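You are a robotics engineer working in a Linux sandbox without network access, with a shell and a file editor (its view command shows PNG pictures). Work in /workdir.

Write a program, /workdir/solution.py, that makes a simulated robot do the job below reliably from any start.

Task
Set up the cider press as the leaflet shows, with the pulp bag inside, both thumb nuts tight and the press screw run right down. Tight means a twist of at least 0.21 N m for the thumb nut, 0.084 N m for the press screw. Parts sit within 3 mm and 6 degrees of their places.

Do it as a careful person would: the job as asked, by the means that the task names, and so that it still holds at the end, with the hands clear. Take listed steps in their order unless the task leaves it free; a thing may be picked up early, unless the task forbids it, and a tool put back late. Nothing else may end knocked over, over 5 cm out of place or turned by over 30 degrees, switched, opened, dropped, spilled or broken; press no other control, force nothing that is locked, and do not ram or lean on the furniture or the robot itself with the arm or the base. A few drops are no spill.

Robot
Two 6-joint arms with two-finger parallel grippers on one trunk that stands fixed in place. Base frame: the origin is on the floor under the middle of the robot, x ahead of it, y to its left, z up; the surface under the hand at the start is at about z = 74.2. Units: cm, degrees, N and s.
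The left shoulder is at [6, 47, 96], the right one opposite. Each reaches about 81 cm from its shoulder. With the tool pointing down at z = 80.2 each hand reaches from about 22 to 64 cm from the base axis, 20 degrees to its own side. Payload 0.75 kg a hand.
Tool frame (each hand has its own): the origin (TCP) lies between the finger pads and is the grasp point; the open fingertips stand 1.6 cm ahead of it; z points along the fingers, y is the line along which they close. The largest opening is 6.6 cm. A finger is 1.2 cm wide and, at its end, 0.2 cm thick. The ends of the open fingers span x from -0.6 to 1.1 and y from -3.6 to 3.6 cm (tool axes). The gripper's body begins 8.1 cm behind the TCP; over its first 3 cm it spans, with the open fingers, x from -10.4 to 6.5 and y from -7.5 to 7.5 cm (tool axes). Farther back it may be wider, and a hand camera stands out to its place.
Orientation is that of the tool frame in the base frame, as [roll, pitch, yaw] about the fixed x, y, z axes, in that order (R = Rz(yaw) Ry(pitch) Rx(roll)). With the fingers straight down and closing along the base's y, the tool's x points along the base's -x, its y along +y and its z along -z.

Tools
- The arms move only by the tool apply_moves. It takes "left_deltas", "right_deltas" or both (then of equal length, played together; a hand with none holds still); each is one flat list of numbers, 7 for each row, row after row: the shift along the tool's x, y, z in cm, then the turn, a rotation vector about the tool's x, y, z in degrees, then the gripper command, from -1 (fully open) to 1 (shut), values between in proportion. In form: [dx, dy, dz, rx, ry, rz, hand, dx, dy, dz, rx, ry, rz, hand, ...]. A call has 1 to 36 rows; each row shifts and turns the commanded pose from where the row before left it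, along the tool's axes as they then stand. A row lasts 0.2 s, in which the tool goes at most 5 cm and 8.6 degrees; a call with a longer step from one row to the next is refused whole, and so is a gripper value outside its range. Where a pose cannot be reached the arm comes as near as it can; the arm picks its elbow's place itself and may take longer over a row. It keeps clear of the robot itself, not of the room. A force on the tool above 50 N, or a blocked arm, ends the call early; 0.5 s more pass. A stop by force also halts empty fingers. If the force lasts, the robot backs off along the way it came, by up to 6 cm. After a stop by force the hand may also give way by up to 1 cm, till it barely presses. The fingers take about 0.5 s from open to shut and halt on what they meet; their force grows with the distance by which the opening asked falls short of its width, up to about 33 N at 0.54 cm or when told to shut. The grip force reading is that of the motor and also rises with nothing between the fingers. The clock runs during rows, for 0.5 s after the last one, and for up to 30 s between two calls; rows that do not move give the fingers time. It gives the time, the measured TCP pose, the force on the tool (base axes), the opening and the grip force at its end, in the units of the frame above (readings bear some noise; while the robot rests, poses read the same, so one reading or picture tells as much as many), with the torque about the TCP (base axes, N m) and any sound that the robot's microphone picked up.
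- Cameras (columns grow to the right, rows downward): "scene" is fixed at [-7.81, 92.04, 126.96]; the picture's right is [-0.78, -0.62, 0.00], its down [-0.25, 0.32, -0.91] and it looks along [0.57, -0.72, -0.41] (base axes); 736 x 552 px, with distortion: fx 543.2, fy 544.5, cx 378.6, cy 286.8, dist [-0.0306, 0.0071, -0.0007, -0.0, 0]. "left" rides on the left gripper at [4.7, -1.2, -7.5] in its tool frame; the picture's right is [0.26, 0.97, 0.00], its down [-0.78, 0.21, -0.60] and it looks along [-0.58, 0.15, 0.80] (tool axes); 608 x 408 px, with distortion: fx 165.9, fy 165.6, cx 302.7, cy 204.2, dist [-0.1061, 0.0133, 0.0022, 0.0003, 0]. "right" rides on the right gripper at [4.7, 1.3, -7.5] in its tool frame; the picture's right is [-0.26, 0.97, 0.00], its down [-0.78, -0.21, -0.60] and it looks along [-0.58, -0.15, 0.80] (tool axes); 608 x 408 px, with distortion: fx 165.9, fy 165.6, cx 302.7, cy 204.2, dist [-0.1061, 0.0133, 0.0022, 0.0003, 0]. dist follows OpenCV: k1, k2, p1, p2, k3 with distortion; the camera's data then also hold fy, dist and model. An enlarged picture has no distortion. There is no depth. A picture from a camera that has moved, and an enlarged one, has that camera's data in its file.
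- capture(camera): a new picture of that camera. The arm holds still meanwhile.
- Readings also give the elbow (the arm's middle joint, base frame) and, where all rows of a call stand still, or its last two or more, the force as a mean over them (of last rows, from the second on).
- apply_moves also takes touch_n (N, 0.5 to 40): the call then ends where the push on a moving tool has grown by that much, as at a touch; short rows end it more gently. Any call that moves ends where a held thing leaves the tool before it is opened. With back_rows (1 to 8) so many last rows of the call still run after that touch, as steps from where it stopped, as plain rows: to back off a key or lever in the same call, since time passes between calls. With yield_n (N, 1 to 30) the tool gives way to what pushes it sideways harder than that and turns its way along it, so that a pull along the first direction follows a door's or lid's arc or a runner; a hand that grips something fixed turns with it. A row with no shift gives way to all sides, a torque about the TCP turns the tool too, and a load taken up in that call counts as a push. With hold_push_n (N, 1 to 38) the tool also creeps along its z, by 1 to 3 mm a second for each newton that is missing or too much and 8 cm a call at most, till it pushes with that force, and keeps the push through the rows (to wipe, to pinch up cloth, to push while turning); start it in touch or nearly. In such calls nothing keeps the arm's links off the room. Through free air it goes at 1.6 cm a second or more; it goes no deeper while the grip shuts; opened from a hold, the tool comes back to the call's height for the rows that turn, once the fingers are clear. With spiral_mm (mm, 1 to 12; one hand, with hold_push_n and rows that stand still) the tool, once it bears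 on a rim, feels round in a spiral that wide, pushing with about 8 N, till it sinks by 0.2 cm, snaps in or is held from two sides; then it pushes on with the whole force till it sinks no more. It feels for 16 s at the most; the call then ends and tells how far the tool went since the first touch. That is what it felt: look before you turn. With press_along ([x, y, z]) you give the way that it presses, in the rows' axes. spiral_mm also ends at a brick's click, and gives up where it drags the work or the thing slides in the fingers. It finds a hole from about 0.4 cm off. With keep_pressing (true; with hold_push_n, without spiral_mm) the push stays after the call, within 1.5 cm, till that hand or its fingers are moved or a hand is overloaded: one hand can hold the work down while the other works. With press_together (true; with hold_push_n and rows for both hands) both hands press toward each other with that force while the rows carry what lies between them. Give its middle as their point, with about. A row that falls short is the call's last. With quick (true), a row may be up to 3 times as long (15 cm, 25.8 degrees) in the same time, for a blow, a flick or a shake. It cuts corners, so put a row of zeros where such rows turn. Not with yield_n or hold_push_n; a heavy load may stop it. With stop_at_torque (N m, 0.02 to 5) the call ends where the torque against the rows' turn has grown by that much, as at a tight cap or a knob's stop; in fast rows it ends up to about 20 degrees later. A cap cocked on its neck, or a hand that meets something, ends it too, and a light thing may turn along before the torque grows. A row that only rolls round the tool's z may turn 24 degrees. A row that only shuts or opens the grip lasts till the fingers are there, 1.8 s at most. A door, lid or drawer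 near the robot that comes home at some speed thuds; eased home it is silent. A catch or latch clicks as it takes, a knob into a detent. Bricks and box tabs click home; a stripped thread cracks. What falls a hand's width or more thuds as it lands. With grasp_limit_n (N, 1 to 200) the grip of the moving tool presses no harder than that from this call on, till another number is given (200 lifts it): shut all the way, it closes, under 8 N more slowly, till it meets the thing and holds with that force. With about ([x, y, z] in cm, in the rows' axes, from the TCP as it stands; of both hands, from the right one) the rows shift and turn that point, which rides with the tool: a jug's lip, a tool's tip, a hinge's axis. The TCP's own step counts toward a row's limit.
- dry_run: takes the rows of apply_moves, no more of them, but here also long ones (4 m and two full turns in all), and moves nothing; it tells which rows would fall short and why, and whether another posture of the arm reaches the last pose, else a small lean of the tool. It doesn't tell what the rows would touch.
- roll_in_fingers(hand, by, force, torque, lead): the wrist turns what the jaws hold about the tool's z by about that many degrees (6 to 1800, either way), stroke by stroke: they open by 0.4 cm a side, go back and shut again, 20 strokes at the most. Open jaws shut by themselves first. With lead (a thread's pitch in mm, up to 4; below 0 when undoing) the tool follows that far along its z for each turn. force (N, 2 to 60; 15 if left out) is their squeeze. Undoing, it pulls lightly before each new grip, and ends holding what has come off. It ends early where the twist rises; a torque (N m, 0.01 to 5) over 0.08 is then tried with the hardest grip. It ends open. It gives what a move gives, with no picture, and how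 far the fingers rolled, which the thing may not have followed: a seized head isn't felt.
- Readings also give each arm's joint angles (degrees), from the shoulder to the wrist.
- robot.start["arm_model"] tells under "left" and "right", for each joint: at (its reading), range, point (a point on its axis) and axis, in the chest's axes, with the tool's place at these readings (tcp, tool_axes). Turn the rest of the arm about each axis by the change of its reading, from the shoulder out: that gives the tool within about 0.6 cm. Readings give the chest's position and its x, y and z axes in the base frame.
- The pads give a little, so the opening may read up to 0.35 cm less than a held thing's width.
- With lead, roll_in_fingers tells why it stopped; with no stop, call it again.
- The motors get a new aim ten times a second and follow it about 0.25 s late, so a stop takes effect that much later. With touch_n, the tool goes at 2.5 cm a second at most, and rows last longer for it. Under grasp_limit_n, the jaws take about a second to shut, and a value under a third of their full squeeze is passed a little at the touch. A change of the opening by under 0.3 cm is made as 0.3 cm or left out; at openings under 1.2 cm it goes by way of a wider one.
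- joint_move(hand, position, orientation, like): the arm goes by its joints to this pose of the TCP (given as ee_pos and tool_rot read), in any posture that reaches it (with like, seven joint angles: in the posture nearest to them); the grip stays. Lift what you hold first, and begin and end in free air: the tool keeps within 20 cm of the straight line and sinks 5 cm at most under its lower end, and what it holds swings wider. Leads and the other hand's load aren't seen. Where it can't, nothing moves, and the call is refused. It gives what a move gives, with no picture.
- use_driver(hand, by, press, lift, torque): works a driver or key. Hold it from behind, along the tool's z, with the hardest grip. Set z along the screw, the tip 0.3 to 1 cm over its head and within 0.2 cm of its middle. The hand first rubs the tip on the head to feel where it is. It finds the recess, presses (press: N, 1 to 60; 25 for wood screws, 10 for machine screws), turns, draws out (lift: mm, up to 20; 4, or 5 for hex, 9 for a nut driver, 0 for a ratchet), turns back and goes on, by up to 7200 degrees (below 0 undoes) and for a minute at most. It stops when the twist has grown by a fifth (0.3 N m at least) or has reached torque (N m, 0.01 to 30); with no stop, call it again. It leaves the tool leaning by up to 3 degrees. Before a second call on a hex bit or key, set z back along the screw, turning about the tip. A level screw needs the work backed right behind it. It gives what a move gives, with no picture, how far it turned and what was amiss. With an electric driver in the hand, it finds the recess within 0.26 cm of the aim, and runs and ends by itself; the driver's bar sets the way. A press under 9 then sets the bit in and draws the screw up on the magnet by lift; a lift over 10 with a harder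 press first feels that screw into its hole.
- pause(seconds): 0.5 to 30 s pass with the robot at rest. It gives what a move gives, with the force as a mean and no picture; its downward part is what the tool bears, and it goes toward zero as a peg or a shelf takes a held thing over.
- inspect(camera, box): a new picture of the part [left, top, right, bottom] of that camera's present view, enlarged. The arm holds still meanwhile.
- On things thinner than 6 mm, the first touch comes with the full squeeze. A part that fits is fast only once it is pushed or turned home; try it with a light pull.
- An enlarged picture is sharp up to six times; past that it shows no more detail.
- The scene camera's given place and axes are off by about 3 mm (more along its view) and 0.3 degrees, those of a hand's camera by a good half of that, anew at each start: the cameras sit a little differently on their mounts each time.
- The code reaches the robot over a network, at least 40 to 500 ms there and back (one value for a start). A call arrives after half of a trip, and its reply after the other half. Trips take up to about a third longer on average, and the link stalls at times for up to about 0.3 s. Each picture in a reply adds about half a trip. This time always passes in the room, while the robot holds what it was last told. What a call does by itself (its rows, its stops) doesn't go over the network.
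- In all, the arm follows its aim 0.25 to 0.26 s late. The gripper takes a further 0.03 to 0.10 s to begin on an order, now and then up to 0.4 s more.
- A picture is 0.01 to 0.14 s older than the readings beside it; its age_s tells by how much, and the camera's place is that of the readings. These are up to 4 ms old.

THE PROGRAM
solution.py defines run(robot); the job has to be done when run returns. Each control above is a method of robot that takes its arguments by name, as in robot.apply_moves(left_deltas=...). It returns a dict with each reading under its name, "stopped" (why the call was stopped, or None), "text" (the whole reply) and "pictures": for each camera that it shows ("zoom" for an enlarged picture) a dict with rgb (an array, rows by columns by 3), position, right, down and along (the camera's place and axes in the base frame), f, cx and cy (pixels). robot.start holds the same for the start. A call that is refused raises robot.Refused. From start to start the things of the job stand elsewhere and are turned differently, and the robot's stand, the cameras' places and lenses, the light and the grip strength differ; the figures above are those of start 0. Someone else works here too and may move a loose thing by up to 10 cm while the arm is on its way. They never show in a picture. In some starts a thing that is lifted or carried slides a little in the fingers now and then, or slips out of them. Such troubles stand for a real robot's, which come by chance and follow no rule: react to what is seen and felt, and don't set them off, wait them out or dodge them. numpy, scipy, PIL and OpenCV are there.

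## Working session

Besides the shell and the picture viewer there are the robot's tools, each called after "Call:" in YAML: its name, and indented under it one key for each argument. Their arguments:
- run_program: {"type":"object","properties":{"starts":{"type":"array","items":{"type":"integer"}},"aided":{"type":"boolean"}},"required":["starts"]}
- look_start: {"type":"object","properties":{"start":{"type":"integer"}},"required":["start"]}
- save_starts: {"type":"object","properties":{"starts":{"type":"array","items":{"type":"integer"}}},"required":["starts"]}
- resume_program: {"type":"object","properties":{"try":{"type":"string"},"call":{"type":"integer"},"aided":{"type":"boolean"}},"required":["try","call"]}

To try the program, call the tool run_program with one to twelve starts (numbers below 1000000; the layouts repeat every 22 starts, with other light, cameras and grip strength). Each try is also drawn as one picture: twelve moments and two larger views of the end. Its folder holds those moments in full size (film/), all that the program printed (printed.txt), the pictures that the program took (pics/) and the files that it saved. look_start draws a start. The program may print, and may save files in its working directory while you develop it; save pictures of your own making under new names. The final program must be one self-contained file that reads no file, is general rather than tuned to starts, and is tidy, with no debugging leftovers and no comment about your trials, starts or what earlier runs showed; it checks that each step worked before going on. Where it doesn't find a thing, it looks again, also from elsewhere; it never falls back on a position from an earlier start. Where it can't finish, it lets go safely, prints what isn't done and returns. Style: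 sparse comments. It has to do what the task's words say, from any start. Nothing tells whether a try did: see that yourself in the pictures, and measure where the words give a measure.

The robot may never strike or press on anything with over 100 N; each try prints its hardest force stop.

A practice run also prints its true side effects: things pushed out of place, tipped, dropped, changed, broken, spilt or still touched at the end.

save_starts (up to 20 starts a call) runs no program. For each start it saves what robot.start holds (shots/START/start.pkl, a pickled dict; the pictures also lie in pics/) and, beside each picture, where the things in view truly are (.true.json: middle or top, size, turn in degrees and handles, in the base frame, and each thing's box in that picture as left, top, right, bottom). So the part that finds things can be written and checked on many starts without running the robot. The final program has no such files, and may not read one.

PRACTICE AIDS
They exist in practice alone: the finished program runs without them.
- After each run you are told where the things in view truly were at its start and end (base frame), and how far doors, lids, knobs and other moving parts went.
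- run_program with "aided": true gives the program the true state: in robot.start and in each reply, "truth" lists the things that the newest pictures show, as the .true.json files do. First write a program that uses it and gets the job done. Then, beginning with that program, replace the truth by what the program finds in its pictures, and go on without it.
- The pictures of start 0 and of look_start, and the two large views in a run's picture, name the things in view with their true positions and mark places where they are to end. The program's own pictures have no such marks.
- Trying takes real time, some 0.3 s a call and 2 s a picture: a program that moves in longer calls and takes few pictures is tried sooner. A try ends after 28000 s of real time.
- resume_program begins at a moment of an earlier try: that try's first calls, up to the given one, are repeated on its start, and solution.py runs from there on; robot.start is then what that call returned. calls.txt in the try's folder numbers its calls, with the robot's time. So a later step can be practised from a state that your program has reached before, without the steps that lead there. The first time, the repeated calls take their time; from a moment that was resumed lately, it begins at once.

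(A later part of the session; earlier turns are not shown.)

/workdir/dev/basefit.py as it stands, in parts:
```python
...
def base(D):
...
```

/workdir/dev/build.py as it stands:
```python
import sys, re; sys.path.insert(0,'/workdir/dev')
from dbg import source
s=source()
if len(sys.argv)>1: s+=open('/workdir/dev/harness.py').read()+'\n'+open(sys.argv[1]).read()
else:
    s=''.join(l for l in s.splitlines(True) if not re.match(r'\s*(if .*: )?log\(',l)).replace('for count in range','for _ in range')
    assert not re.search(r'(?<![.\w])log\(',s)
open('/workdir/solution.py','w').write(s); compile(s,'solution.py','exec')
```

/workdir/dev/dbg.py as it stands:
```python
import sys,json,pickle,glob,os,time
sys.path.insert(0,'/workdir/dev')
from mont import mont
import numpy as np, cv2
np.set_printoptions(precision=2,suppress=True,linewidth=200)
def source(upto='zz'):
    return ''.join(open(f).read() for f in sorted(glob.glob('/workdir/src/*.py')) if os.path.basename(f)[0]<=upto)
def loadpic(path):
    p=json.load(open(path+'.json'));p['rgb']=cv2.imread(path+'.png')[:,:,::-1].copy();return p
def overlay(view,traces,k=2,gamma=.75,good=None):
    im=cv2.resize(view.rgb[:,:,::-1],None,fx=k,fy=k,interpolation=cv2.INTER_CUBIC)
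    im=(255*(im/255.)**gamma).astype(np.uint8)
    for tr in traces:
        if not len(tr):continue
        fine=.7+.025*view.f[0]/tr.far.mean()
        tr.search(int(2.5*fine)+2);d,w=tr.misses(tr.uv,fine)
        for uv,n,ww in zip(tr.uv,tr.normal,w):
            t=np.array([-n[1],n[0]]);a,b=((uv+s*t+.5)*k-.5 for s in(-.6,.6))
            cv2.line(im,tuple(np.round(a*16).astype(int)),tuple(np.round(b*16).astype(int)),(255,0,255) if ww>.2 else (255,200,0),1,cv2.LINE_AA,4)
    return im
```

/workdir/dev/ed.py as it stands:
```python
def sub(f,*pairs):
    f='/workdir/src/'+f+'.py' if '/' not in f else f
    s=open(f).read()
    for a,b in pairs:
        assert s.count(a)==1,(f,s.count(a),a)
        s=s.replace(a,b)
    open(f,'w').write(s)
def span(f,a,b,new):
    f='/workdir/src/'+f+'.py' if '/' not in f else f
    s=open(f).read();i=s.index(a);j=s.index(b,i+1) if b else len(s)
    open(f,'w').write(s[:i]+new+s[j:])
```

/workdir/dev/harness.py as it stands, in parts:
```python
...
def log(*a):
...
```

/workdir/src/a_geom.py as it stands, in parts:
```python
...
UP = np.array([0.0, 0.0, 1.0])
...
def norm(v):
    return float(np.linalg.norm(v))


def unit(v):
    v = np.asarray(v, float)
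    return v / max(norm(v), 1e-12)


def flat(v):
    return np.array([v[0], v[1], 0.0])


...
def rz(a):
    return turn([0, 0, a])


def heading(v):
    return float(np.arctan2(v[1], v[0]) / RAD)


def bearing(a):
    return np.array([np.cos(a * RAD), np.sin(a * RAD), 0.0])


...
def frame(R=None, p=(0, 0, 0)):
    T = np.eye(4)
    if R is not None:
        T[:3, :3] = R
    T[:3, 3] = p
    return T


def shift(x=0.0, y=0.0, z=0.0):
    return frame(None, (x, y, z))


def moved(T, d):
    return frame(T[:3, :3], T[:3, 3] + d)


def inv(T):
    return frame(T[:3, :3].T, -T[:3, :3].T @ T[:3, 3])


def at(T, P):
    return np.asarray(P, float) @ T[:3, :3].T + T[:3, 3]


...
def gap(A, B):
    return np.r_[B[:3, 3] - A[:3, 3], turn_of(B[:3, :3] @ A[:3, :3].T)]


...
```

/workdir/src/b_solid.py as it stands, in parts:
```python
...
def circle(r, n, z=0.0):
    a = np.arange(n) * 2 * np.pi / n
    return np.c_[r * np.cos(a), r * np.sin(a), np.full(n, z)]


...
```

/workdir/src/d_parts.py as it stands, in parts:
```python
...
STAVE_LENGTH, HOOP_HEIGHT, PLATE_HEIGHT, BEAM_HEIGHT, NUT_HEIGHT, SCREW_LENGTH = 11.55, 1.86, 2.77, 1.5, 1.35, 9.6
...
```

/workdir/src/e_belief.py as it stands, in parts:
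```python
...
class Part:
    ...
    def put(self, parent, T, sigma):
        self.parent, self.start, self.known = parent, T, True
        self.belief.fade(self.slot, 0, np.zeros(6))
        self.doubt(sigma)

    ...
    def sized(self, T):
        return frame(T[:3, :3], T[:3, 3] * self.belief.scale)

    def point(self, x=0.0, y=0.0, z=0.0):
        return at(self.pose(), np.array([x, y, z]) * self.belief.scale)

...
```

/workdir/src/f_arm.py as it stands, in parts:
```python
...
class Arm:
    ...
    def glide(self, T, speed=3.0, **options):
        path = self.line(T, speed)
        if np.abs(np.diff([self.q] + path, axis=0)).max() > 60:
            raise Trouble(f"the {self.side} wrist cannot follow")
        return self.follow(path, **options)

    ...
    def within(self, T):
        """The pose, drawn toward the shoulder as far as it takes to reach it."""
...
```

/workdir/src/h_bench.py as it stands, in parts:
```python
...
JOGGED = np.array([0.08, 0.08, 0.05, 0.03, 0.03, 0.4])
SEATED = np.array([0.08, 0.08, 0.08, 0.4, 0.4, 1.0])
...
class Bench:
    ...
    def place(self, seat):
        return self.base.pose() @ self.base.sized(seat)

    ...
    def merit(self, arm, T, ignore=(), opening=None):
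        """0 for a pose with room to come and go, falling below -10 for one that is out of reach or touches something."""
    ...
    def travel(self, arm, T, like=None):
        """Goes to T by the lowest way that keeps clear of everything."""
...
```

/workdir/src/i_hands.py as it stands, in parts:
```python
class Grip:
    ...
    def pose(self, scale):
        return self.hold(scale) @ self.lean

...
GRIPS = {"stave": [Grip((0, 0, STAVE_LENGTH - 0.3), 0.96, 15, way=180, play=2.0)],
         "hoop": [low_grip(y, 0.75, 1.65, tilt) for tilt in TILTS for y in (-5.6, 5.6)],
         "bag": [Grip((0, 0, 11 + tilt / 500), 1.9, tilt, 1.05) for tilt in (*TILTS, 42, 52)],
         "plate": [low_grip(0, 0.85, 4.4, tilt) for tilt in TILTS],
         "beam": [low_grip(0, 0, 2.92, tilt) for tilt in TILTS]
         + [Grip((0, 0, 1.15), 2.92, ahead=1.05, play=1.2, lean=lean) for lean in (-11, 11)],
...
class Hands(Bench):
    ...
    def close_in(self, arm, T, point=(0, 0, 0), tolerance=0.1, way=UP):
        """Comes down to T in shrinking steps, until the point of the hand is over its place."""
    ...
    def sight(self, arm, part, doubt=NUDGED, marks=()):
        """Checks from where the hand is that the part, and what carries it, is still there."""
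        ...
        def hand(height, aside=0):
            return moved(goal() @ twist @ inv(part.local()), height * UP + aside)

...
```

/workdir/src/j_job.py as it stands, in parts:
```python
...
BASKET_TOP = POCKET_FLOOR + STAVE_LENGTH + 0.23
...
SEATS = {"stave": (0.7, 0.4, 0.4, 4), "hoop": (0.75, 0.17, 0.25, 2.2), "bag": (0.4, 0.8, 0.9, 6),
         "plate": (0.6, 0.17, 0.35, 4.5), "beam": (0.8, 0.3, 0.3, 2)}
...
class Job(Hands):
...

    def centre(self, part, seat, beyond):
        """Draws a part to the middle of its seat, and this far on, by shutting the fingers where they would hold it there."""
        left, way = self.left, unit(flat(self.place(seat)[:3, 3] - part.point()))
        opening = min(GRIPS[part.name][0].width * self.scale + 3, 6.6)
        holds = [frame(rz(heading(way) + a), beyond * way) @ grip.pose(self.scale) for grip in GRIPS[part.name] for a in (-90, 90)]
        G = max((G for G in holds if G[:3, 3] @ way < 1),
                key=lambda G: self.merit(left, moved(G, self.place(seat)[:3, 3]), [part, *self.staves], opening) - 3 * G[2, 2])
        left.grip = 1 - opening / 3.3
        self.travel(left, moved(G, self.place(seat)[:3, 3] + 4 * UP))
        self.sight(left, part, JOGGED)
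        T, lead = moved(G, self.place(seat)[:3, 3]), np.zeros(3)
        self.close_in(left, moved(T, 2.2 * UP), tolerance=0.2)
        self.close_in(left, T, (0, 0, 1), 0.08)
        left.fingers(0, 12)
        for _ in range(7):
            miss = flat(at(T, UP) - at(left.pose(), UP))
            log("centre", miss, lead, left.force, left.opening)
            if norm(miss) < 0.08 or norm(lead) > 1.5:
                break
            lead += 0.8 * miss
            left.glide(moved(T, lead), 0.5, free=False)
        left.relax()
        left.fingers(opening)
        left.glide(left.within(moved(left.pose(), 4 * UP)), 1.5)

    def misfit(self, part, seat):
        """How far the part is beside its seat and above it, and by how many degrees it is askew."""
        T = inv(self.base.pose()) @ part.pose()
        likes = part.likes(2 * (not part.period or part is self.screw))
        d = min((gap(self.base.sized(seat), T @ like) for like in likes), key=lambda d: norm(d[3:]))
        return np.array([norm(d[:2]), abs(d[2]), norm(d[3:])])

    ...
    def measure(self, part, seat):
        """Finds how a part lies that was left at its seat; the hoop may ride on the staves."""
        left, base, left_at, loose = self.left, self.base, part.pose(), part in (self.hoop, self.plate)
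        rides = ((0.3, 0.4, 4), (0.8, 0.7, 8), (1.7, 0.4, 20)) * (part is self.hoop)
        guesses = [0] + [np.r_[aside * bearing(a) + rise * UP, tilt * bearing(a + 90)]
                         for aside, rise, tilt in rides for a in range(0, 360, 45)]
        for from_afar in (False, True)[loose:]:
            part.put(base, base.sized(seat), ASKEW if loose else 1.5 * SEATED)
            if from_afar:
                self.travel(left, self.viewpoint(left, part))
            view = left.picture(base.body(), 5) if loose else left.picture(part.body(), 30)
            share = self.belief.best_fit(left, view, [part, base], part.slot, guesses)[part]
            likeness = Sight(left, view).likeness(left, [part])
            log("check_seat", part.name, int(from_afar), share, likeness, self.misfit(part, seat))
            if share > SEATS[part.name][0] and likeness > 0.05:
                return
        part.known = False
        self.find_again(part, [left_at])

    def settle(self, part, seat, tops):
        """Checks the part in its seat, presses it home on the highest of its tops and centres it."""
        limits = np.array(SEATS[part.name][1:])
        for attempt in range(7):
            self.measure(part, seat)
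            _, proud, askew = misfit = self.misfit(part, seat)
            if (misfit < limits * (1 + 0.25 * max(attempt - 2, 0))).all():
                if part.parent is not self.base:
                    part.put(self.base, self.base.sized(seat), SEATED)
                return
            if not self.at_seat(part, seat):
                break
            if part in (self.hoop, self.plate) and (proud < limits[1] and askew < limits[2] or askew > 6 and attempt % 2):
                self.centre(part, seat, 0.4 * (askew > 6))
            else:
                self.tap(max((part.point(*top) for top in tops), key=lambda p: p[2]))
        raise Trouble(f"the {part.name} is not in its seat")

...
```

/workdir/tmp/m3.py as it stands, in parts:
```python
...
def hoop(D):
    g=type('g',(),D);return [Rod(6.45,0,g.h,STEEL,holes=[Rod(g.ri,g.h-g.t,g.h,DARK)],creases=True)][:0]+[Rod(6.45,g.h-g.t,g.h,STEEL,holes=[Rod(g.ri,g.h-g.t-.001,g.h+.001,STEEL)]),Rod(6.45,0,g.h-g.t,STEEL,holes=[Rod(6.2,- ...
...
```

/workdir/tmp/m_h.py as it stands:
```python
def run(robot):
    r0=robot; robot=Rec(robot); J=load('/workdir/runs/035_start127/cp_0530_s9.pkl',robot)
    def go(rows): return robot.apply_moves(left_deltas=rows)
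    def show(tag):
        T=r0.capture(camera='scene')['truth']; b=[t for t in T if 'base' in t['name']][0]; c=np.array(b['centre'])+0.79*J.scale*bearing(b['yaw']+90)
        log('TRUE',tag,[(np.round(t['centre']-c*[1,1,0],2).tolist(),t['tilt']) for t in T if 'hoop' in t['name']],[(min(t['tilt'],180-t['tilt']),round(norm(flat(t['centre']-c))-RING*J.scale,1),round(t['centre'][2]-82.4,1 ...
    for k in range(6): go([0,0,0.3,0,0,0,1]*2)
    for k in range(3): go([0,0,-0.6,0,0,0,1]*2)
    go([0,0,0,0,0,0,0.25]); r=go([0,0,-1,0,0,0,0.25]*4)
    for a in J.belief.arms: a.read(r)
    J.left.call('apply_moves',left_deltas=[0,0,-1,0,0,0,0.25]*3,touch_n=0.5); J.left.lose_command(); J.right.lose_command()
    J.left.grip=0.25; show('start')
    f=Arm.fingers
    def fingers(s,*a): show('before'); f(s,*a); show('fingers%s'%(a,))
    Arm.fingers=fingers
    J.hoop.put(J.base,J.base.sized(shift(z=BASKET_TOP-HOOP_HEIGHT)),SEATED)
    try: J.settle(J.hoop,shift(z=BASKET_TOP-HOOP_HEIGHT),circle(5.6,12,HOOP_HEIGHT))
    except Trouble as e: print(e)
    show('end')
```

View /workdir/tmp/a.png

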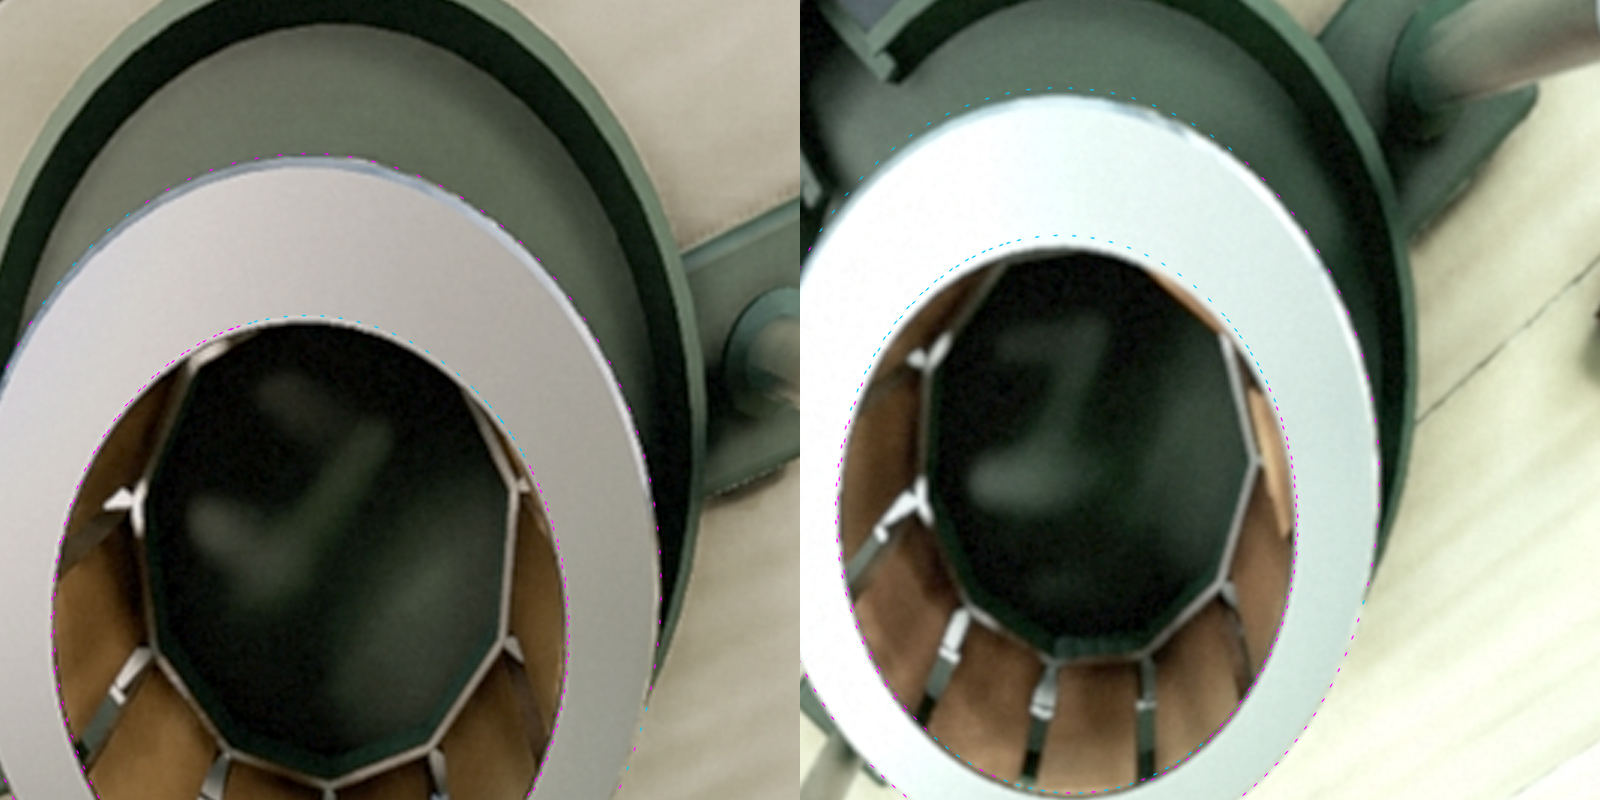

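```bash
cd /workdir; cat > tmp/e2.py <<'E'
import sys; sys.path.insert(0,'dev')
from ed import *
span('j_job','    def centre(self','    def misfit(','''    def centre(self, part, seat, beyond):
        """Pushes a part to the middle of its seat, and this far on, with one pad of the open hand."""
        left, off = self.left, flat(part.point() - self.place(seat)[:3, 3])
        way, opening = -unit(off), GRIPS[part.name][0].width * self.scale + 1.3
        holds = [frame(rz(heading(way) + a)) @ grip.pose(self.scale) for grip in GRIPS[part.name] for a in (-90, 90)]
        G = max((G for G in holds if G[:3, 3] @ way < 1),
                key=lambda G: self.merit(left, moved(G, self.place(seat)[:3, 3]), [part, *self.staves], opening) - 3 * G[2, 2])
        left.grip = 1 - opening / 3.3
        self.travel(left, moved(G, self.place(seat)[:3, 3] + off + 4 * UP))
        self.sight(left, part, JOGGED)
        T = moved(G, self.place(seat)[:3, 3])
        self.close_in(left, moved(T, off + 2.2 * UP), tolerance=0.2)
        self.close_in(left, moved(T, off + 0.1 * UP), (0, 0, 1), 0.12)
        T, lead = moved(T, (0.65 + (left.opening - opening) / 2 + beyond) * way), 0
        for _ in range(8):
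            left.glide(moved(T, lead * way), 0.3, free=False)
            miss = (at(T, UP) - at(left.pose(), UP)) @ way
            log("centre", miss, lead, left.force, left.opening, gap(left.pose(), T))
            lead += 0.9 * miss
            if miss < 0.04 or lead > 1.5:
                break
        left.glide(moved(T, -0.6 * way), 0.5, free=False)
        left.glide(left.within(moved(left.pose(), 4 * UP)), 1.5)

''')
sub('j_job',('''            log("check_seat"''','''            if part is self.hoop:
                part.start = moved(part.start, 0.09 * unit(flat(at(inv(base.pose()), view.T[:3, 3]))))
            log("check_seat"'''),
('''left at its seat; the hoop may ride on the staves."""''','''left at its seat; the hoop may ride on the staves, and seems a little far off."""'''))
E
python3 tmp/e2.py; sed -i 's/^    f=Arm.fingers/    f=Job.measure/; s/^    def fingers(s,\*a).*/    def measure(s,*a): f(s,*a); show("measure")/; s/^    Arm.fingers=fingers/    Job.measure=measure/' tmp/m_h.py; sed -i 's/round(norm(flat(t\[.centre.\]-c))-RING\*J.scale,1)/float(round(norm(flat(t["centre"]-c))-RING*J.scale,1))/' tmp/m_h.py; cat >> tmp/m_h.py <<'E'
    seat=shift(z=BASKET_TOP-HOOP_HEIGHT)
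    for a in (0,100,200,280):
        J.hoop.put(J.base,moved(J.base.sized(seat),0.05*bearing(a)),SEATED); J.centre(J.hoop,seat,0.55); log('centre --- spoiled',a)
        try: J.settle(J.hoop,seat,circle(5.6,12,HOOP_HEIGHT))
        except Trouble as e: print(e)
E
python3 dev/build.py tmp/m_h.py
```

```text
(no output)
```

Call:
resume_program:
  try: "035_start127"
  call: 556
  aided: true

```text
start 127: the program ran to its end; ended at 1372 s after 185 calls; force stops 0; side effects: none; picture: runs/043_start127/film.png
truly, at the start (base frame, cm): press base middle [65.0, 10.1, 83.5], turned 79.0 degrees; oak stave middle [34.0, -3.0, 80.9], turned -103.0 degrees; oak stave middle [32.7, -8.3, 80.9], turned -103.0 degrees; oak stave middle [31.5, -13.5, 80.9], turned -103.0 degrees; oak stave middle [30.3, -18.8, 80.9], turned -103.0 degrees; oak stave middle [29.0, -24.1, 80.9], turned -103.0 degrees; oak stave middle [41.5, -4.8, 80.9], turned -103.0 degrees; oak stave middle [40.3, -10.0, 80.9], turned -103.0 degrees; oak stave middle [39.0, -15.3, 80.9], turned -103.0 degrees; oak stave middle [37.8, -20.6, 80.9], turned -103.0 degrees; oak stave middle [36.6, -25.9, 80.9], turned -103.0 degrees; top hoop middle [57.7, 58.5, 75.0], turned 24.0 degrees; pulp bag middle [66.7, 35.6, 80.1], turned 9.0 degrees; pressing plate middle [51.9, 33.5, 75.5], turned -5.0 degrees; crossbeam middle [39.5, 50.4, 75.0], turned 90.0 degrees; thumb nut middle [39.0, 20.1, 74.8], turned 89.0 degrees
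truly, at the end (base frame, cm): press base middle [45.1, 15.7, 83.5], turned 38.0 degrees; oak stave middle [39.5, 17.7, 82.4], turned 74.0 degrees; oak stave middle [44.4, 21.6, 82.4], turned 2.0 degrees; oak stave middle [49.6, 18.1, 82.4], turned -69.0 degrees; oak stave middle [47.9, 12.1, 82.4], turned -142.0 degrees; oak stave middle [41.6, 11.8, 82.4], turned 146.0 degrees; oak stave middle [39.6, 14.5, 82.4], turned -70.0 degrees; oak stave middle [41.3, 20.5, 82.4], turned 38.0 degrees; oak stave middle [47.6, 20.6, 82.4], turned -33.0 degrees; oak stave middle [49.8, 14.9, 82.4], turned -106.0 degrees; oak stave middle [44.9, 11.0, 82.4], turned 2.0 degrees; top hoop middle [44.6, 16.1, 87.6], turned -20.0 degrees; pulp bag middle [66.7, 35.6, 80.1], turned 9.0 degrees; pressing plate middle [51.9, 33.5, 75.5], turned -5.0 degrees; crossbeam middle [39.5, 50.4, 75.0], turned 90.0 degrees; thumb nut middle [34.2, 37.2, 74.8], turned 108.0 degrees
```

```bash
cd /workdir; d=$(ls -d runs/* | tail -1); tail -5 $d/printed.txt; grep -E "TRUE|centre|check_seat|tap" $d/log.txt | sed 's/\(\.[0-9][0-9]\)[0-9]*/\1/g' | cut -c1-150
```

```text
#12 t1075 TRUE start [([-0.52, -0.32, 87.6], 0)] [(2, -0.1, 0.0), (3, -0.2, 0.1), (1, 0.1, 0.0), (3, -0.2, 0.1), (2, -0.2, 0.0)] 2.52
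#14 t1077 check_seat hoop 1 0.99 0.93 [0.48 0.02 0.74]
#14 t1077 TRUE measure [([-0.52, -0.32, 87.6], 0)] [(2, -0.1, 0.0), (3, -0.2, 0.1), (1, 0.1, 0.0), (3, -0.2, 0.1), (2, -0.2, 0.0)] 2.52
#21 t1090 centre 0.45 0 [-3.   0.5  0.8] 2.92 [ 0.33  0.33 -0.06  0.17 -0.31  0.53]
#22 t1092 centre 0.41 0.41 [-5.2  1.7  2.2] 2.96 [ 0.24  0.41 -0.05  0.14 -0.1   0.88]
#23 t1094 centre 0.35 0.78 [-5.6  0.8  1. ] 2.99 [ 0.16  0.42 -0.04 -0.02 -0.31  1.28]
#24 t1096 centre 0.06 1.10 [-4.3 -0.4  2.4] 2.99 [-0.14  0.36 -0.1   0.13 -0.22  1.28]
#25 t1099 centre 0.05 1.17 [-4.3 -1.6  3.3] 2.99 [-0.13  0.34  0.01  0.29 -0.24  0.93]
#26 t1101 centre 0.06 1.22 [-4.7 -0.6  1.6] 2.96 [-0.12  0.31  0.03  0.1  -0.36  1.22]
#27 t1104 centre 0.03 1.28 [-5.7  0.6  1.1] 2.99 [-0.18  0.38  0.01  0.3  -0.14  1.41]
#31 t1110 check_seat hoop 1 0.97 0.92 [0.17 0.02 0.71]
#31 t1110 TRUE measure [([-0.12, -0.22, 87.6], 0)] [(1, 0.0, 0.0), (1, -0.1, 0.0), (1, 0.0, 0.0)] 2.92
#38 t1122 centre 0.14 0 [ 2.5 -4.1 -1.1] 2.92 [0.07 0.12 0.11 0.08 0.11 0.08]
#39 t1124 centre 0.12 0.12 [ 1.7 -2.7  1. ] 2.92 [0.12 0.08 0.11 0.03 0.03 0.08]
#40 t1125 centre 0.12 0.24 [ 0.6 -2.3  0.6] 2.92 [ 0.14  0.07  0.11 -0.02 -0.07  0.17]
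#41 t1127 centre 0.10 0.36 [ 2.1 -5.   0.8] 2.96 [ 0.19  0.02  0.1  -0.09 -0.16  0.37]
#42 t1129 centre 0.04 0.45 [-0.5 -1.8 -0.6] 2.92 [ 0.19 -0.05  0.1  -0.18 -0.12  0.47]
#43 t1131 centre 0.05 0.49 [-0.2 -3.3 -0.7] 2.92 [ 0.14 -0.01  0.11 -0.08  0.05  0.49]
#44 t1132 centre -0.01 0.54 [ 0.4 -1.5 -2.1] 2.92 [ 0.26 -0.17  0.11 -0.2  -0.35  0.47]
#48 t1138 check_seat hoop 1 0.97 0.93 [0.19 0.02 0.62]
#48 t1138 TRUE measure [([-0.22, -0.02, 87.6], 0)] [(1, -0.1, 0.0), (1, 0.0, 0.0)] 2.92
#55 t1152 centre 0.11 0 [-4.4  2.5  0.3] 2.96 [ 0.12 -0.02 -0.04  0.1  -0.07  0.16]
#56 t1153 centre 0.03 0.10 [-3.6  1.9  0.5] 2.96 [ 0.07  0.09 -0.05  0.1  -0.07  0.15]
#60 t1160 check_seat hoop 1 0.96 0.92 [0.17 0.   0.56]
#60 t1160 TRUE measure [([-0.22, -0.12, 87.6], 0)] [(1, -0.1, 0.0)] 2.92
#60 t1160 TRUE end [([-0.22, -0.12, 87.6], 0)] [(1, -0.1, 0.0)] 2.92
#67 t1173 centre 0.69 0 [-3.6  1.2  1.1] 2.96 [ 0.49  0.51 -0.02  0.03 -0.19  0.87]
#68 t1175 centre 0.66 0.62 [-5.5  0.7  2.3] 2.96 [ 0.42  0.53 -0.02  0.26 -0.27  1.58]
#69 t1178 centre 0.56 1.23 [-6.3 -0.6  1.4] 2.99 [ 0.29  0.53 -0.06  0.34 -0.45  1.96]
#71 t1182 centre --- spoiled 0
#73 t1184 check_seat hoop 1 0.98 0.92 [0.01 0.01 0.73]
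#73 t1184 TRUE measure [([-0.02, -0.02, 87.6], 0)] [] 2.92
#81 t1200 centre 0.11 0 [ 5.4 -5.4  0.7] 2.96 [-0.03  0.14  0.07  0.27  0.12  0.47]
#82 t1202 centre -0.02 0.10 [ 6.6 -5.8 -0.4] 2.99 [0.09 0.05 0.   0.34 0.2  0.39]
#84 t1205 centre --- spoiled 100
#86 t1209 check_seat hoop 1 0.98 0.93 [0.25 0.   0.35]
#86 t1209 TRUE measure [([-0.22, 0.08, 87.6], 0)] [(1, 0.0, 0.0), (1, 0.0, 0.0), (1, 0.1, 0.0), (1, -0.0, 0.0), (1, -0.0, 0.0)] 2.92
#93 t1223 centre 0.14 0 [-3.5  1.5  1. ] 2.96 [ 0.16  0.01 -0.02 -0.07 -0.03 -0.28]
#94 t1225 centre -0.01 0.13 [-3.8  1.8  0.4] 2.96 [ 0.04  0.15 -0.07 -0.08 -0.02 -0.19]
#98 t1232 check_seat hoop 1 0.99 0.92 [0.07 0.   0.33]
#98 t1232 TRUE measure [([-0.12, -0.02, 87.6], 0)] [(1, -0.0, 0.0)] 2.92
#105 t1245 centre 0.42 0 [1.  0.7 1.6] 2.92 [-0.22 -0.36  0.09  0.27  0.03 -0.52]
#106 t1247 centre 0.37 0.37 [-1.9  3.2 -0.6] 2.96 [-0.19 -0.31  0.04 -0.07 -0.16 -1.21]
#107 t1249 centre 0.29 0.71 [ 2.2  1.1 -1.7] 2.96 [-0.23 -0.18 -0.08 -0.04  0.45 -1.55]
#108 t1252 centre 0.23 0.97 [-1.1  2.9  0.8] 2.96 [-0.16 -0.17 -0.08 -0.14  0.28 -1.46]
#109 t1254 centre 0.22 1.18 [-0.4  4.9  0.6] 2.96 [-0.15 -0.16 -0.08 -0.13  0.29 -1.66]
#110 t1256 centre 0.18 1.39 [-1.5  5.   1.2] 2.99 [-0.16 -0.1  -0.15 -0.32  0.17 -1.62]
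#112 t1261 centre --- spoiled 200
#114 t1263 check_seat hoop 1 0.98 0.92 [0.1  0.01 0.66]
#114 t1263 TRUE measure [([-0.12, -0.12, 87.6], 0)] [(1, -0.0, 0.0)] 2.92
#121 t1277 centre 0.23 0 [-7.3  4.3  3.7] 2.99 [ 0.25 -0.07 -0.01 -0.07 -0.08 -0.2 ]
#122 t1279 centre 0.04 0.20 [-4.3  2.5  1.1] 2.96 [ 0.06  0.01  0.02 -0.15 -0.16 -0.22]
#123 t1280 centre 0.03 0.25 [-4.8  2.8  1.7] 2.96 [ 0.05  0.02  0.02 -0.15 -0.16 -0.22]
#125 t1284 centre --- spoiled 280
#127 t1288 check_seat hoop 1 0.95 0.91 [0.39 0.06 0.96]
#127 t1288 TRUE measure [([0.28, -0.32, 87.6], 0)] [(2, -0.1, 0.0), (1, -0.1, 0.0), (1, 0.2, 0.0), (1, -0.0, 0.0), (2, -0.2, 0.0)] 2.92
#134 t1303 centre 0.17 0 [ 5.2 -5.4  0.5] 2.96 [ 0.    0.26 -0.08  0.48  0.14  0.31]
#135 t1304 centre 0.07 0.15 [ 6.2 -5.5  1.2] 2.96 [ 0.1   0.23 -0.11  0.42  0.21  0.22]
#136 t1306 centre -0.00 0.22 [ 6.  -5.5  0.4] 2.96 [ 0.19  0.2  -0.16  0.49  0.29  0.23]
#140 t1314 check_seat hoop 1 0.96 0.91 [0.25 0.04 1.21]
#140 t1314 TRUE measure [([0.08, -0.32, 87.6], 0)] [(1, 0.0, 0.0), (1, -0.1, 0.0), (1, -0.1, 0.0)] 2.92
#147 t1327 centre 0.20 0 [ 4.5 -5.2  0.6] 2.96 [0.04 0.24 0.02 0.22 0.11 0.05]
#148 t1329 centre 0.07 0.18 [ 6.  -6.3  0.7] 2.96 [ 0.14  0.14 -0.07  0.3   0.14  0.16]
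#149 t1330 centre 0.00 0.25 [ 3.8 -5.  -0.6] 2.96 [ 0.34  0.16  0.02  0.24 -0.    0.48]
#153 t1338 check_seat hoop 1 0.97 0.93 [0.17 0.02 0.52]
#153 t1338 TRUE measure [([-0.12, -0.22, 87.6], 0)] [(1, -0.0, 0.0)] 2.92
#160 t1350 centre 0.14 0 [-2.6  0.7  0.2] 2.92 [ 0.01  0.22 -0.04 -0.13  0.32  0.19]
#161 t1352 centre 0.13 0.12 [ 2.7 -3.5 -1.2] 2.92 [0.07 0.13 0.   0.06 0.22 0.32]
#162 t1354 centre 0.13 0.24 [-3.6  1.5 -1.2] 2.92 [ 0.05  0.16  0.   -0.19  0.01  0.58]
#163 t1356 centre 0.12 0.37 [ 2.7 -3.9 -0.4] 2.92 [ 0.07  0.11  0.01  0.07 -0.17  0.69]
#164 t1358 centre 0.11 0.48 [ 2.7 -2.7 -0.4] 2.92 [ 0.07  0.09  0.01  0.24 -0.03  0.42]
#165 t1360 centre 0.12 0.58 [-3.   0.8 -1. ] 2.96 [ 0.04  0.14  0.   -0.09 -0.16  0.88]
#166 t1362 centre 0.08 0.69 [ 1.  -3.4  0. ] 2.96 [ 0.07  0.05  0.09  0.06 -0.05  1.02]
#167 t1364 centre 0.07 0.77 [-4.2 -0.5  0. ] 2.96 [ 0.    0.11  0.   -0.05 -0.25  1.08]
#171 t1371 check_seat hoop 1 0.98 0.92 [0.15 0.01 0.3 ]
#171 t1371 TRUE measure [([-0.02, -0.22, 87.6], 0)] [(1, 0.0, 0.0), (1, -0.1, 0.0)] 2.92
```

```bash
cd /workdir; cat > tmp/e3.py <<'E'
import sys; sys.path.insert(0,'dev')
from ed import *
span('j_job','        T, lead = moved(T, (0.65','        left.glide(moved(T, -0.6 * way)','''        T, lead = moved(T, (0.7 + (left.opening - opening) / 2 + beyond) * way), np.zeros(3)
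        for _ in range(9):
            left.glide(moved(T, lead), 0.3, free=False)
            miss = flat(at(T, UP) - at(left.pose(), UP))
            log("centre", miss, lead, left.force, left.opening)
            lead += miss + 0.1 * unit(miss)
            if miss @ way < 0.04 or norm(lead) > 2.2:
                break
''')
E
python3 tmp/e3.py; sed -i 's/for a in (0,100,200,280)/for a in (0,100,200,280,50,230)/; s/J.hoop.put(J.base,moved(J.base.sized(seat),0.05\*bearing(a)),SEATED)/J.hoop.put(J.base,moved(J.base.sized(seat),0.05*bearing(a)),SEATED)/' tmp/m_h.py; python3 dev/build.py tmp/m_h.py
```

```text
(no output)
```

Call:
resume_program:
  try: "035_start127"
  call: 556
  aided: true

```text
start 127: the program ran to its end; ended at 1540 s after 272 calls; force stops 0; side effects: none; picture: runs/044_start127/film.png
truly, at the start (base frame, cm): press base middle [65.0, 10.1, 83.5], turned 79.0 degrees; oak stave middle [34.0, -3.0, 80.9], turned -103.0 degrees; oak stave middle [32.7, -8.3, 80.9], turned -103.0 degrees; oak stave middle [31.5, -13.5, 80.9], turned -103.0 degrees; oak stave middle [30.3, -18.8, 80.9], turned -103.0 degrees; oak stave middle [29.0, -24.1, 80.9], turned -103.0 degrees; oak stave middle [41.5, -4.8, 80.9], turned -103.0 degrees; oak stave middle [40.3, -10.0, 80.9], turned -103.0 degrees; oak stave middle [39.0, -15.3, 80.9], turned -103.0 degrees; oak stave middle [37.8, -20.6, 80.9], turned -103.0 degrees; oak stave middle [36.6, -25.9, 80.9], turned -103.0 degrees; top hoop middle [57.7, 58.5, 75.0], turned 24.0 degrees; pulp bag middle [66.7, 35.6, 80.1], turned 9.0 degrees; pressing plate middle [51.9, 33.5, 75.5], turned -5.0 degrees; crossbeam middle [39.5, 50.4, 75.0], turned 90.0 degrees; thumb nut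 middle [39.0, 20.1, 74.8], turned 89.0 degrees
truly, at the end (base frame, cm): press base middle [45.1, 15.7, 83.5], turned 38.0 degrees; oak stave middle [39.6, 17.7, 82.4], turned 74.0 degrees; oak stave middle [44.4, 21.6, 82.4], turned 2.0 degrees; oak stave middle [49.6, 18.2, 82.4], turned -70.0 degrees; oak stave middle [47.9, 12.1, 82.4], turned -142.0 degrees; oak stave middle [41.7, 11.9, 82.4], turned 146.0 degrees; oak stave middle [39.7, 14.4, 82.4], turned -70.0 degrees; oak stave middle [41.4, 20.4, 82.4], turned 40.0 degrees; oak stave middle [47.6, 20.7, 82.4], turned -34.0 degrees; oak stave middle [49.8, 14.9, 82.4], turned -106.0 degrees; oak stave middle [44.8, 10.9, 82.4], turned 2.0 degrees; top hoop middle [44.8, 16.1, 87.6], turned -20.0 degrees; pulp bag middle [66.7, 35.6, 80.1], turned 9.0 degrees; pressing plate middle [51.9, 33.5, 75.5], turned -5.0 degrees; crossbeam middle [39.5, 50.4, 75.0], turned 90.0 degrees; thumb nut middle [34.2, 37.2, 74.8], turned 108.0 degrees
```

```bash
cd /workdir; d=$(ls -d runs/* | tail -1); tail -5 $d/printed.txt; grep -E "TRUE|centre|check_seat|tap" $d/log.txt | sed 's/\(\.[0-9][0-9]\)[0-9]*/\1/g' | cut -c1-90
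```

```text
#12 t1075 TRUE start [([-0.52, -0.32, 87.6], 0)] [(2, -0.1, 0.0), (3, -0.2, 0.1), (1, -0.0
#14 t1077 check_seat hoop 1 0.97 0.93 [0.51 0.   0.68]
#14 t1077 TRUE measure [([-0.52, -0.32, 87.6], 0)] [(2, -0.1, 0.0), (3, -0.2, 0.1), (1, -0
#21 t1090 centre [0.21 0.2  0.  ] [0. 0. 0.] [-2.9  0.9  0. ] 2.99
#22 t1092 centre [0.09 0.25 0.  ] [0.28 0.27 0.  ] [-3.1  1.2  1.2] 2.99
#23 t1094 centre [0.04 0.11 0.  ] [0.41 0.61 0.  ] [ 0.6 -3.5 -0.4] 3.03
#24 t1096 centre [ 0.16 -0.07  0.  ] [0.47 0.82 0.  ] [ 1.4 -4.7  0.9] 3.03
#25 t1099 centre [0.06 0.09 0.  ] [0.73 0.71 0.  ] [-5.   0.9  0. ] 3.03
#26 t1101 centre [-0.01  0.1   0.  ] [0.84 0.88 0.  ] [-4.5  0.5  0.8] 3.03
#27 t1104 centre [0.09 0.   0.  ] [0.82 1.08 0.  ] [ 0.2 -4.1  1.3] 3.03
#28 t1106 centre [0.   0.07 0.  ] [1.01 1.08 0.  ] [-5.7 -0.3  0.7] 3.03
#32 t1113 check_seat hoop 1 0.96 0.92 [0.17 0.01 0.77]
#32 t1113 TRUE measure [([-0.22, -0.12, 87.6], 0)] [(1, -0.1, 0.0), (1, -0.0, 0.0)] 2.99
#32 t1113 TRUE end [([-0.22, -0.12, 87.6], 0)] [(1, -0.1, 0.0), (1, -0.0, 0.0)] 2.99
#39 t1126 centre [0.46 0.52 0.  ] [0. 0. 0.] [-3.5  0.2 -0.4] 3.03
#40 t1128 centre [0.42 0.47 0.  ] [0.52 0.6  0.  ] [ 0.  -4.5  0.5] 3.03
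#41 t1131 centre [0.26 0.35 0.  ] [1.   1.14 0.  ] [ 0.1 -6.   0.5] 3.03
#42 t1134 centre [0.26 0.36 0.  ] [1.33 1.57 0.  ] [-3.7 -4.5  3.3] 3.06
#44 t1138 centre --- spoiled 0
#46 t1140 check_seat hoop 1 0.96 0.93 [0.06 0.   0.97]
#46 t1140 TRUE measure [([-0.12, -0.12, 87.6], 0)] [(1, 0.0, 0.0)] 2.99
#54 t1156 centre [0.09 0.42 0.  ] [0. 0. 0.] [ 4.4 -4.7 -0.9] 3.03
#55 t1158 centre [0.21 0.19 0.  ] [0.11 0.51 0.  ] [ 4.9 -4.9  0.2] 3.06
#57 t1162 centre --- spoiled 100
#59 t1166 check_seat hoop 1 0.93 0.91 [0.46 0.05 2.29]
#59 t1166 TRUE measure [([-0.52, -0.12, 87.7], 1)] [(2, -0.2, 0.0), (1, -0.1, 0.0), (3, -0
#65 t1177 tap 0.04 [-1.5 -0.1  5.8]
#69 t1183 check_seat hoop 1 0.97 0.93 [0.41 0.03 1.66]
#69 t1183 TRUE measure [([-0.52, -0.22, 87.7], 1)] [(1, -0.1, 0.0), (2, -0.2, 0.0), (1, 0.
#76 t1196 centre [0.35 0.29 0.  ] [0. 0. 0.] [-2.9  1.1  1. ] 2.92
#77 t1198 centre [0.26 0.33 0.  ] [0.43 0.35 0.  ] [-4.   0.   0.6] 2.92
#78 t1200 centre [0.17 0.31 0.  ] [0.76 0.76 0.  ] [-4.5 -1.7  0.9] 2.96
#79 t1203 centre [0.35 0.12 0.  ] [0.97 1.16 0.  ] [-4.3 -1.9  2.9] 2.96
#80 t1206 centre [-0.04  0.16  0.  ] [1.41 1.32 0.  ] [-6.1 -1.4  3.1] 2.99
#84 t1212 check_seat hoop 1 0.97 0.92 [0.4  0.02 1.52]
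#84 t1212 TRUE measure [([-0.42, -0.22, 87.7], 1)] [(1, -0.1, 0.0), (2, -0.2, 0.0), (1, 0.
#91 t1225 centre [0.29 0.27 0.  ] [0. 0. 0.] [-3.8  1.3  0.6] 2.92
#92 t1227 centre [0.13 0.41 0.  ] [0.37 0.34 0.  ] [-4.8  0.8  1.3] 2.92
#93 t1230 centre [0.26 0.08 0.  ] [0.53 0.84 0.  ] [-0.4 -3.8  0.7] 2.92
#94 t1232 centre [-0.1  -0.12  0.  ] [0.89 0.96 0.  ] [-4.8 -1.3  1. ] 2.92
#98 t1239 check_seat hoop 1 0.97 0.92 [0.15 0.   0.94]
#98 t1239 TRUE measure [([-0.12, 0.08, 87.6], 0)] [(1, 0.0, 0.0)] 2.89
#105 t1252 centre [-0.49 -0.3   0.  ] [0. 0. 0.] [-2.6  1.7 -1.1] 2.92
#106 t1254 centre [-0.14 -0.45  0.  ] [-0.57 -0.35  0.  ] [ 6.2 -0.3  0.8] 2.92
#107 t1257 centre [-0.27 -0.29  0.  ] [-0.74 -0.9   0.  ] [-2.1  6.4  2.3] 2.96
#108 t1260 centre [ 0.12 -0.06  0.  ] [-1.08 -1.26  0.  ] [5.1 1.9 0. ] 2.96
#110 t1264 centre --- spoiled 200
#112 t1266 check_seat hoop 1 0.98 0.92 [0.37 0.03 0.79]
#112 t1266 TRUE measure [([-0.32, -0.32, 87.6], 0)] [(1, 0.1, 0.0), (1, -0.1, 0.0), (2, -0
#119 t1278 centre [0.25 0.21 0.  ] [0. 0. 0.] [ 1.  -2.9 -1.6] 2.92
#120 t1281 centre [0.04 0.19 0.  ] [0.32 0.28 0.  ] [-0.3 -3.  -1.8] 2.92
#121 t1283 centre [ 0.15 -0.02  0.  ] [0.39 0.57 0.  ] [ 1.5 -4.3 -1.1] 2.92
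#122 t1285 centre [-0.    0.18  0.  ] [0.64 0.54 0.  ] [-2.2 -1.8  0.4] 2.96
#123 t1288 centre [0.07 0.03 0.  ] [0.64 0.81 0.  ] [ 0.7 -4.1 -0.6] 2.92
#124 t1290 centre [-0.07  0.05  0.  ] [0.8  0.88 0.  ] [-4.4  0.2  0.7] 2.92
#128 t1296 check_seat hoop 1 0.96 0.92 [0.14 0.02 0.53]
#128 t1296 TRUE measure [([-0.12, -0.12, 87.6], 0)] [(1, 0.0, 0.0)] 2.89
#135 t1310 centre [ 0.11 -0.16  0.  ] [0. 0. 0.] [-5.6  4.9  2.8] 2.96
#136 t1312 centre [-0.07 -0.05  0.  ] [ 0.16 -0.24  0.  ] [-7.2  7.6  4.8] 3.03
#138 t1316 centre --- spoiled 280
#140 t1320 check_seat hoop 1 0.97 0.92 [0.35 0.05 1.02]
#140 t1320 TRUE measure [([0.18, -0.42, 87.6], 0)] [(2, -0.1, 0.0), (2, -0.1, 0.0), (2, -0
#147 t1334 centre [0.09 0.24 0.  ] [0. 0. 0.] [ 5.8 -5.4  0.6] 2.92
#148 t1336 centre [0.14 0.08 0.  ] [0.13 0.33 0.  ] [ 5.3 -5.2  0.2] 2.96
#152 t1343 check_seat hoop 1 0.96 0.92 [0.23 0.04 1.09]
#152 t1343 TRUE measure [([0.08, -0.32, 87.6], 0)] [(1, 0.0, 0.0), (2, -0.1, 0.0), (1, -0.
#159 t1356 centre [0.02 0.22 0.  ] [0. 0. 0.] [ 4.9 -5.4  0.1] 2.92
#160 t1358 centre [0.17 0.09 0.  ] [0.03 0.32 0.  ] [ 5.2 -5.   0.5] 2.96
#164 t1365 check_seat hoop 1 0.97 0.91 [0.2  0.04 1.22]
#164 t1365 TRUE measure [([0.08, -0.22, 87.6], 0)] [(1, 0.0, 0.0), (1, -0.1, 0.0), (1, -0.
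#171 t1379 centre [-0.01  0.14  0.  ] [0. 0. 0.] [ 5.3 -5.1  0.3] 2.92
#172 t1380 centre [0.09 0.12 0.  ] [-0.02  0.24  0.  ] [ 5.2 -5.8  0.1] 2.96
#173 t1382 centre [0.12 0.1  0.  ] [0.14 0.43 0.  ] [ 4.7 -5.7  0.8] 2.96
#177 t1390 check_seat hoop 1 0.96 0.91 [0.19 0.03 1.04]
#177 t1390 TRUE measure [([0.18, -0.22, 87.6], 0)] [(1, 0.0, 0.0), (1, -0.1, 0.0), (1, -0.
#184 t1402 centre [0.31 0.51 0.  ] [0. 0. 0.] [ 4.4 -6.6  0.3] 2.96
#185 t1404 centre [0.27 0.31 0.  ] [0.36 0.59 0.  ] [ 2.6 -7.4  2. ] 2.96
#186 t1407 centre [0.06 0.21 0.  ] [0.7  0.98 0.  ] [-4.2 -1.6  2.5] 2.96
#187 t1410 centre [0.34 0.09 0.  ] [0.78 1.29 0.  ] [-0.5 -5.5  0.2] 2.96
#188 t1413 centre [-0.06  0.15  0.  ] [1.21 1.41 0.  ] [-4.  -1.6  1.9] 2.96
#189 t1417 centre [0.08 0.06 0.  ] [1.11 1.65 0.  ] [ 0.2 -5.4  1.3] 2.96
#190 t1420 centre [0.04 0.06 0.  ] [1.27 1.78 0.  ] [-2.4 -4.2  3.6] 2.96
#192 t1424 centre --- spoiled 50
#194 t1426 check_seat hoop 1 0.99 0.92 [0.09 0.02 1.27]
#194 t1426 TRUE measure [([-0.02, -0.02, 87.7], 1)] [(2, -0.1, 0.0)] 2.89
#201 t1439 centre [-0.26 -0.37  0.  ] [0. 0. 0.] [-3.9  3.4  0.6] 2.92
#202 t1441 centre [-0.2  -0.32  0.  ] [-0.32 -0.45  0.  ] [3.9 1.2 0.3] 2.92
#203 t1444 centre [-0.07 -0.29  0.  ] [-0.58 -0.86  0.  ] [0.4 3.3 0.5] 2.96
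#204 t1446 centre [-0.19 -0.04  0.  ] [-0.67 -1.24  0.  ] [-3.5  6.5  4. ] 2.99
#205 t1450 centre [-0.09 -0.07  0.  ] [-0.95 -1.3   0.  ] [4.7 3.2 1.8] 2.96
#206 t1452 centre [-0.05 -0.08  0.  ] [-1.12 -1.44  0.  ] [5.2 2.2 1.1] 2.96
#207 t1455 centre [-0.   -0.05  0.  ] [-1.21 -1.6   0.  ] [5.9 3.5 0.3] 2.99
#208 t1458 centre [0.05 0.06 0.  ] [-1.22 -1.76  0.  ] [4.7 4.3 1.5] 2.99
#210 t1462 centre --- spoiled 230
#212 t1464 check_seat hoop 1 1.0 0.91 [0.29 0.02 1.35]
#212 t1464 TRUE measure [([-0.12, -0.32, 87.7], 1)] [(1, -0.1, 0.0), (3, -0.2, 0.1), (1, -
#219 t1477 centre [0.11 0.2  0.  ] [0. 0. 0.] [ 3.3 -3.9 -0.2] 2.92
#220 t1478 centre [0.1  0.14 0.  ] [0.16 0.28 0.  ] [ 4.  -4.7 -0.7] 2.92
#221 t1480 centre [0.07 0.11 0.  ] [0.31 0.5  0.  ] [ 3.  -4.6  0.6] 2.92
#222 t1482 centre [-0.02 -0.01  0.  ] [0.43 0.69 0.  ] [ 3.4 -5.7  1.3] 2.92
#226 t1489 check_seat hoop 1 0.96 0.92 [0.22 0.05 1.19]
#226 t1489 TRUE measure [([0.08, -0.22, 87.6], 0)] [(1, 0.0, 0.0), (1, -0.1, 0.0), (1, -0.
#233 t1503 centre [-0.02  0.14  0.  ] [0. 0. 0.] [ 4.5 -5.2  0.6] 2.92
#234 t1504 centre [0.07 0.07 0.  ] [-0.03  0.24  0.  ] [ 4.9 -5.   0.7] 2.92
#238 t1512 check_seat hoop 1 0.95 0.91 [0.19 0.04 1.14]
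#238 t1512 TRUE measure [([0.08, -0.22, 87.6], 0)] [(1, 0.0, 0.0), (1, -0.1, 0.0), (1, -0.
#245 t1525 centre [0.03 0.28 0.  ] [0. 0. 0.] [ 4.6 -3.  -1.7] 2.92
#246 t1527 centre [0.17 0.14 0.  ] [0.04 0.38 0.  ] [ 5.1 -5.7 -1.2] 2.92
#247 t1529 centre [0.11 0.11 0.  ] [0.28 0.59 0.  ] [ 1.9 -3.3 -0.4] 2.96
#248 t1531 centre [-0.19 -0.12  0.  ] [0.46 0.76 0.  ] [-0.3 -0.9 -0.6] 2.92
#252 t1538 check_seat hoop 1 0.96 0.92 [0.21 0.06 0.81]
#252 t1538 TRUE measure [([0.18, -0.22, 87.6], 0)] [(1, -0.1, 0.0), (1, -0.0, 0.0), (1, -0
```

```bash
cd /workdir; cat > tmp/e4.py <<'E'
import sys; sys.path.insert(0,'dev')
from ed import *
sub('j_job',('''        limits = np.array(SEATS[part.name][1:])
''','''        limits, lead = np.array(SEATS[part.name][1:]), np.zeros(3)
'''),('(1 + 0.25 * max(attempt - 2, 0))','(1 + np.array([0.1, 0.25, 0.25]) * max(attempt - 2, 0))'),
('''                self.centre(part, seat, 0.4 * (askew > 6))
''','''                way = unit(flat(self.place(seat)[:3, 3] - part.point()))
                lead = (0.18 + 0.8 * max(lead @ way, 0)) * way
                self.centre(part, seat, norm(lead) + 0.3 * (askew > 6))
'''),
('''presses it home on the highest of its tops and centres it."""''','''presses it home on the highest of its tops and centres it; the hand gives a little."""'''))
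E
python3 tmp/e4.py; sed -i 's/J.centre(J.hoop,seat,0.55)/J.centre(J.hoop,seat,0.75)/' tmp/m_h.py; python3 dev/build.py tmp/m_h.py
```

```text
(no output)
```

Call:
resume_program:
  try: "035_start127"
  call: 556
  aided: true

```text
start 127: the program ran to its end; ended at 1545 s after 266 calls; force stops 0; side effects: none; picture: runs/045_start127/film.png
truly, at the start (base frame, cm): press base middle [65.0, 10.1, 83.5], turned 79.0 degrees; oak stave middle [34.0, -3.0, 80.9], turned -103.0 degrees; oak stave middle [32.7, -8.3, 80.9], turned -103.0 degrees; oak stave middle [31.5, -13.5, 80.9], turned -103.0 degrees; oak stave middle [30.3, -18.8, 80.9], turned -103.0 degrees; oak stave middle [29.0, -24.1, 80.9], turned -103.0 degrees; oak stave middle [41.5, -4.8, 80.9], turned -103.0 degrees; oak stave middle [40.3, -10.0, 80.9], turned -103.0 degrees; oak stave middle [39.0, -15.3, 80.9], turned -103.0 degrees; oak stave middle [37.8, -20.6, 80.9], turned -103.0 degrees; oak stave middle [36.6, -25.9, 80.9], turned -103.0 degrees; top hoop middle [57.7, 58.5, 75.0], turned 24.0 degrees; pulp bag middle [66.7, 35.6, 80.1], turned 9.0 degrees; pressing plate middle [51.9, 33.5, 75.5], turned -5.0 degrees; crossbeam middle [39.5, 50.4, 75.0], turned 90.0 degrees; thumb nut middle [39.0, 20.1, 74.8], turned 89.0 degrees
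truly, at the end (base frame, cm): press base middle [45.1, 15.7, 83.5], turned 38.0 degrees; oak stave middle [39.5, 17.7, 82.4], turned 74.0 degrees; oak stave middle [44.3, 21.5, 82.4], turned 2.0 degrees; oak stave middle [49.6, 18.2, 82.4], turned -70.0 degrees; oak stave middle [47.9, 12.2, 82.4], turned -142.0 degrees; oak stave middle [41.7, 11.9, 82.4], turned 146.0 degrees; oak stave middle [39.6, 14.4, 82.4], turned -70.0 degrees; oak stave middle [41.4, 20.4, 82.4], turned 38.0 degrees; oak stave middle [47.5, 20.7, 82.4], turned -34.0 degrees; oak stave middle [49.8, 14.9, 82.4], turned -106.0 degrees; oak stave middle [44.9, 11.0, 82.4], turned 2.0 degrees; top hoop middle [44.7, 16.1, 87.6], turned -24.0 degrees; pulp bag middle [66.7, 35.6, 80.1], turned 9.0 degrees; pressing plate middle [51.9, 33.5, 75.5], turned -5.0 degrees; crossbeam middle [39.5, 50.4, 75.0], turned 90.0 degrees; thumb nut middle [34.2, 37.2, 74.8], turned 108.0 degrees
```

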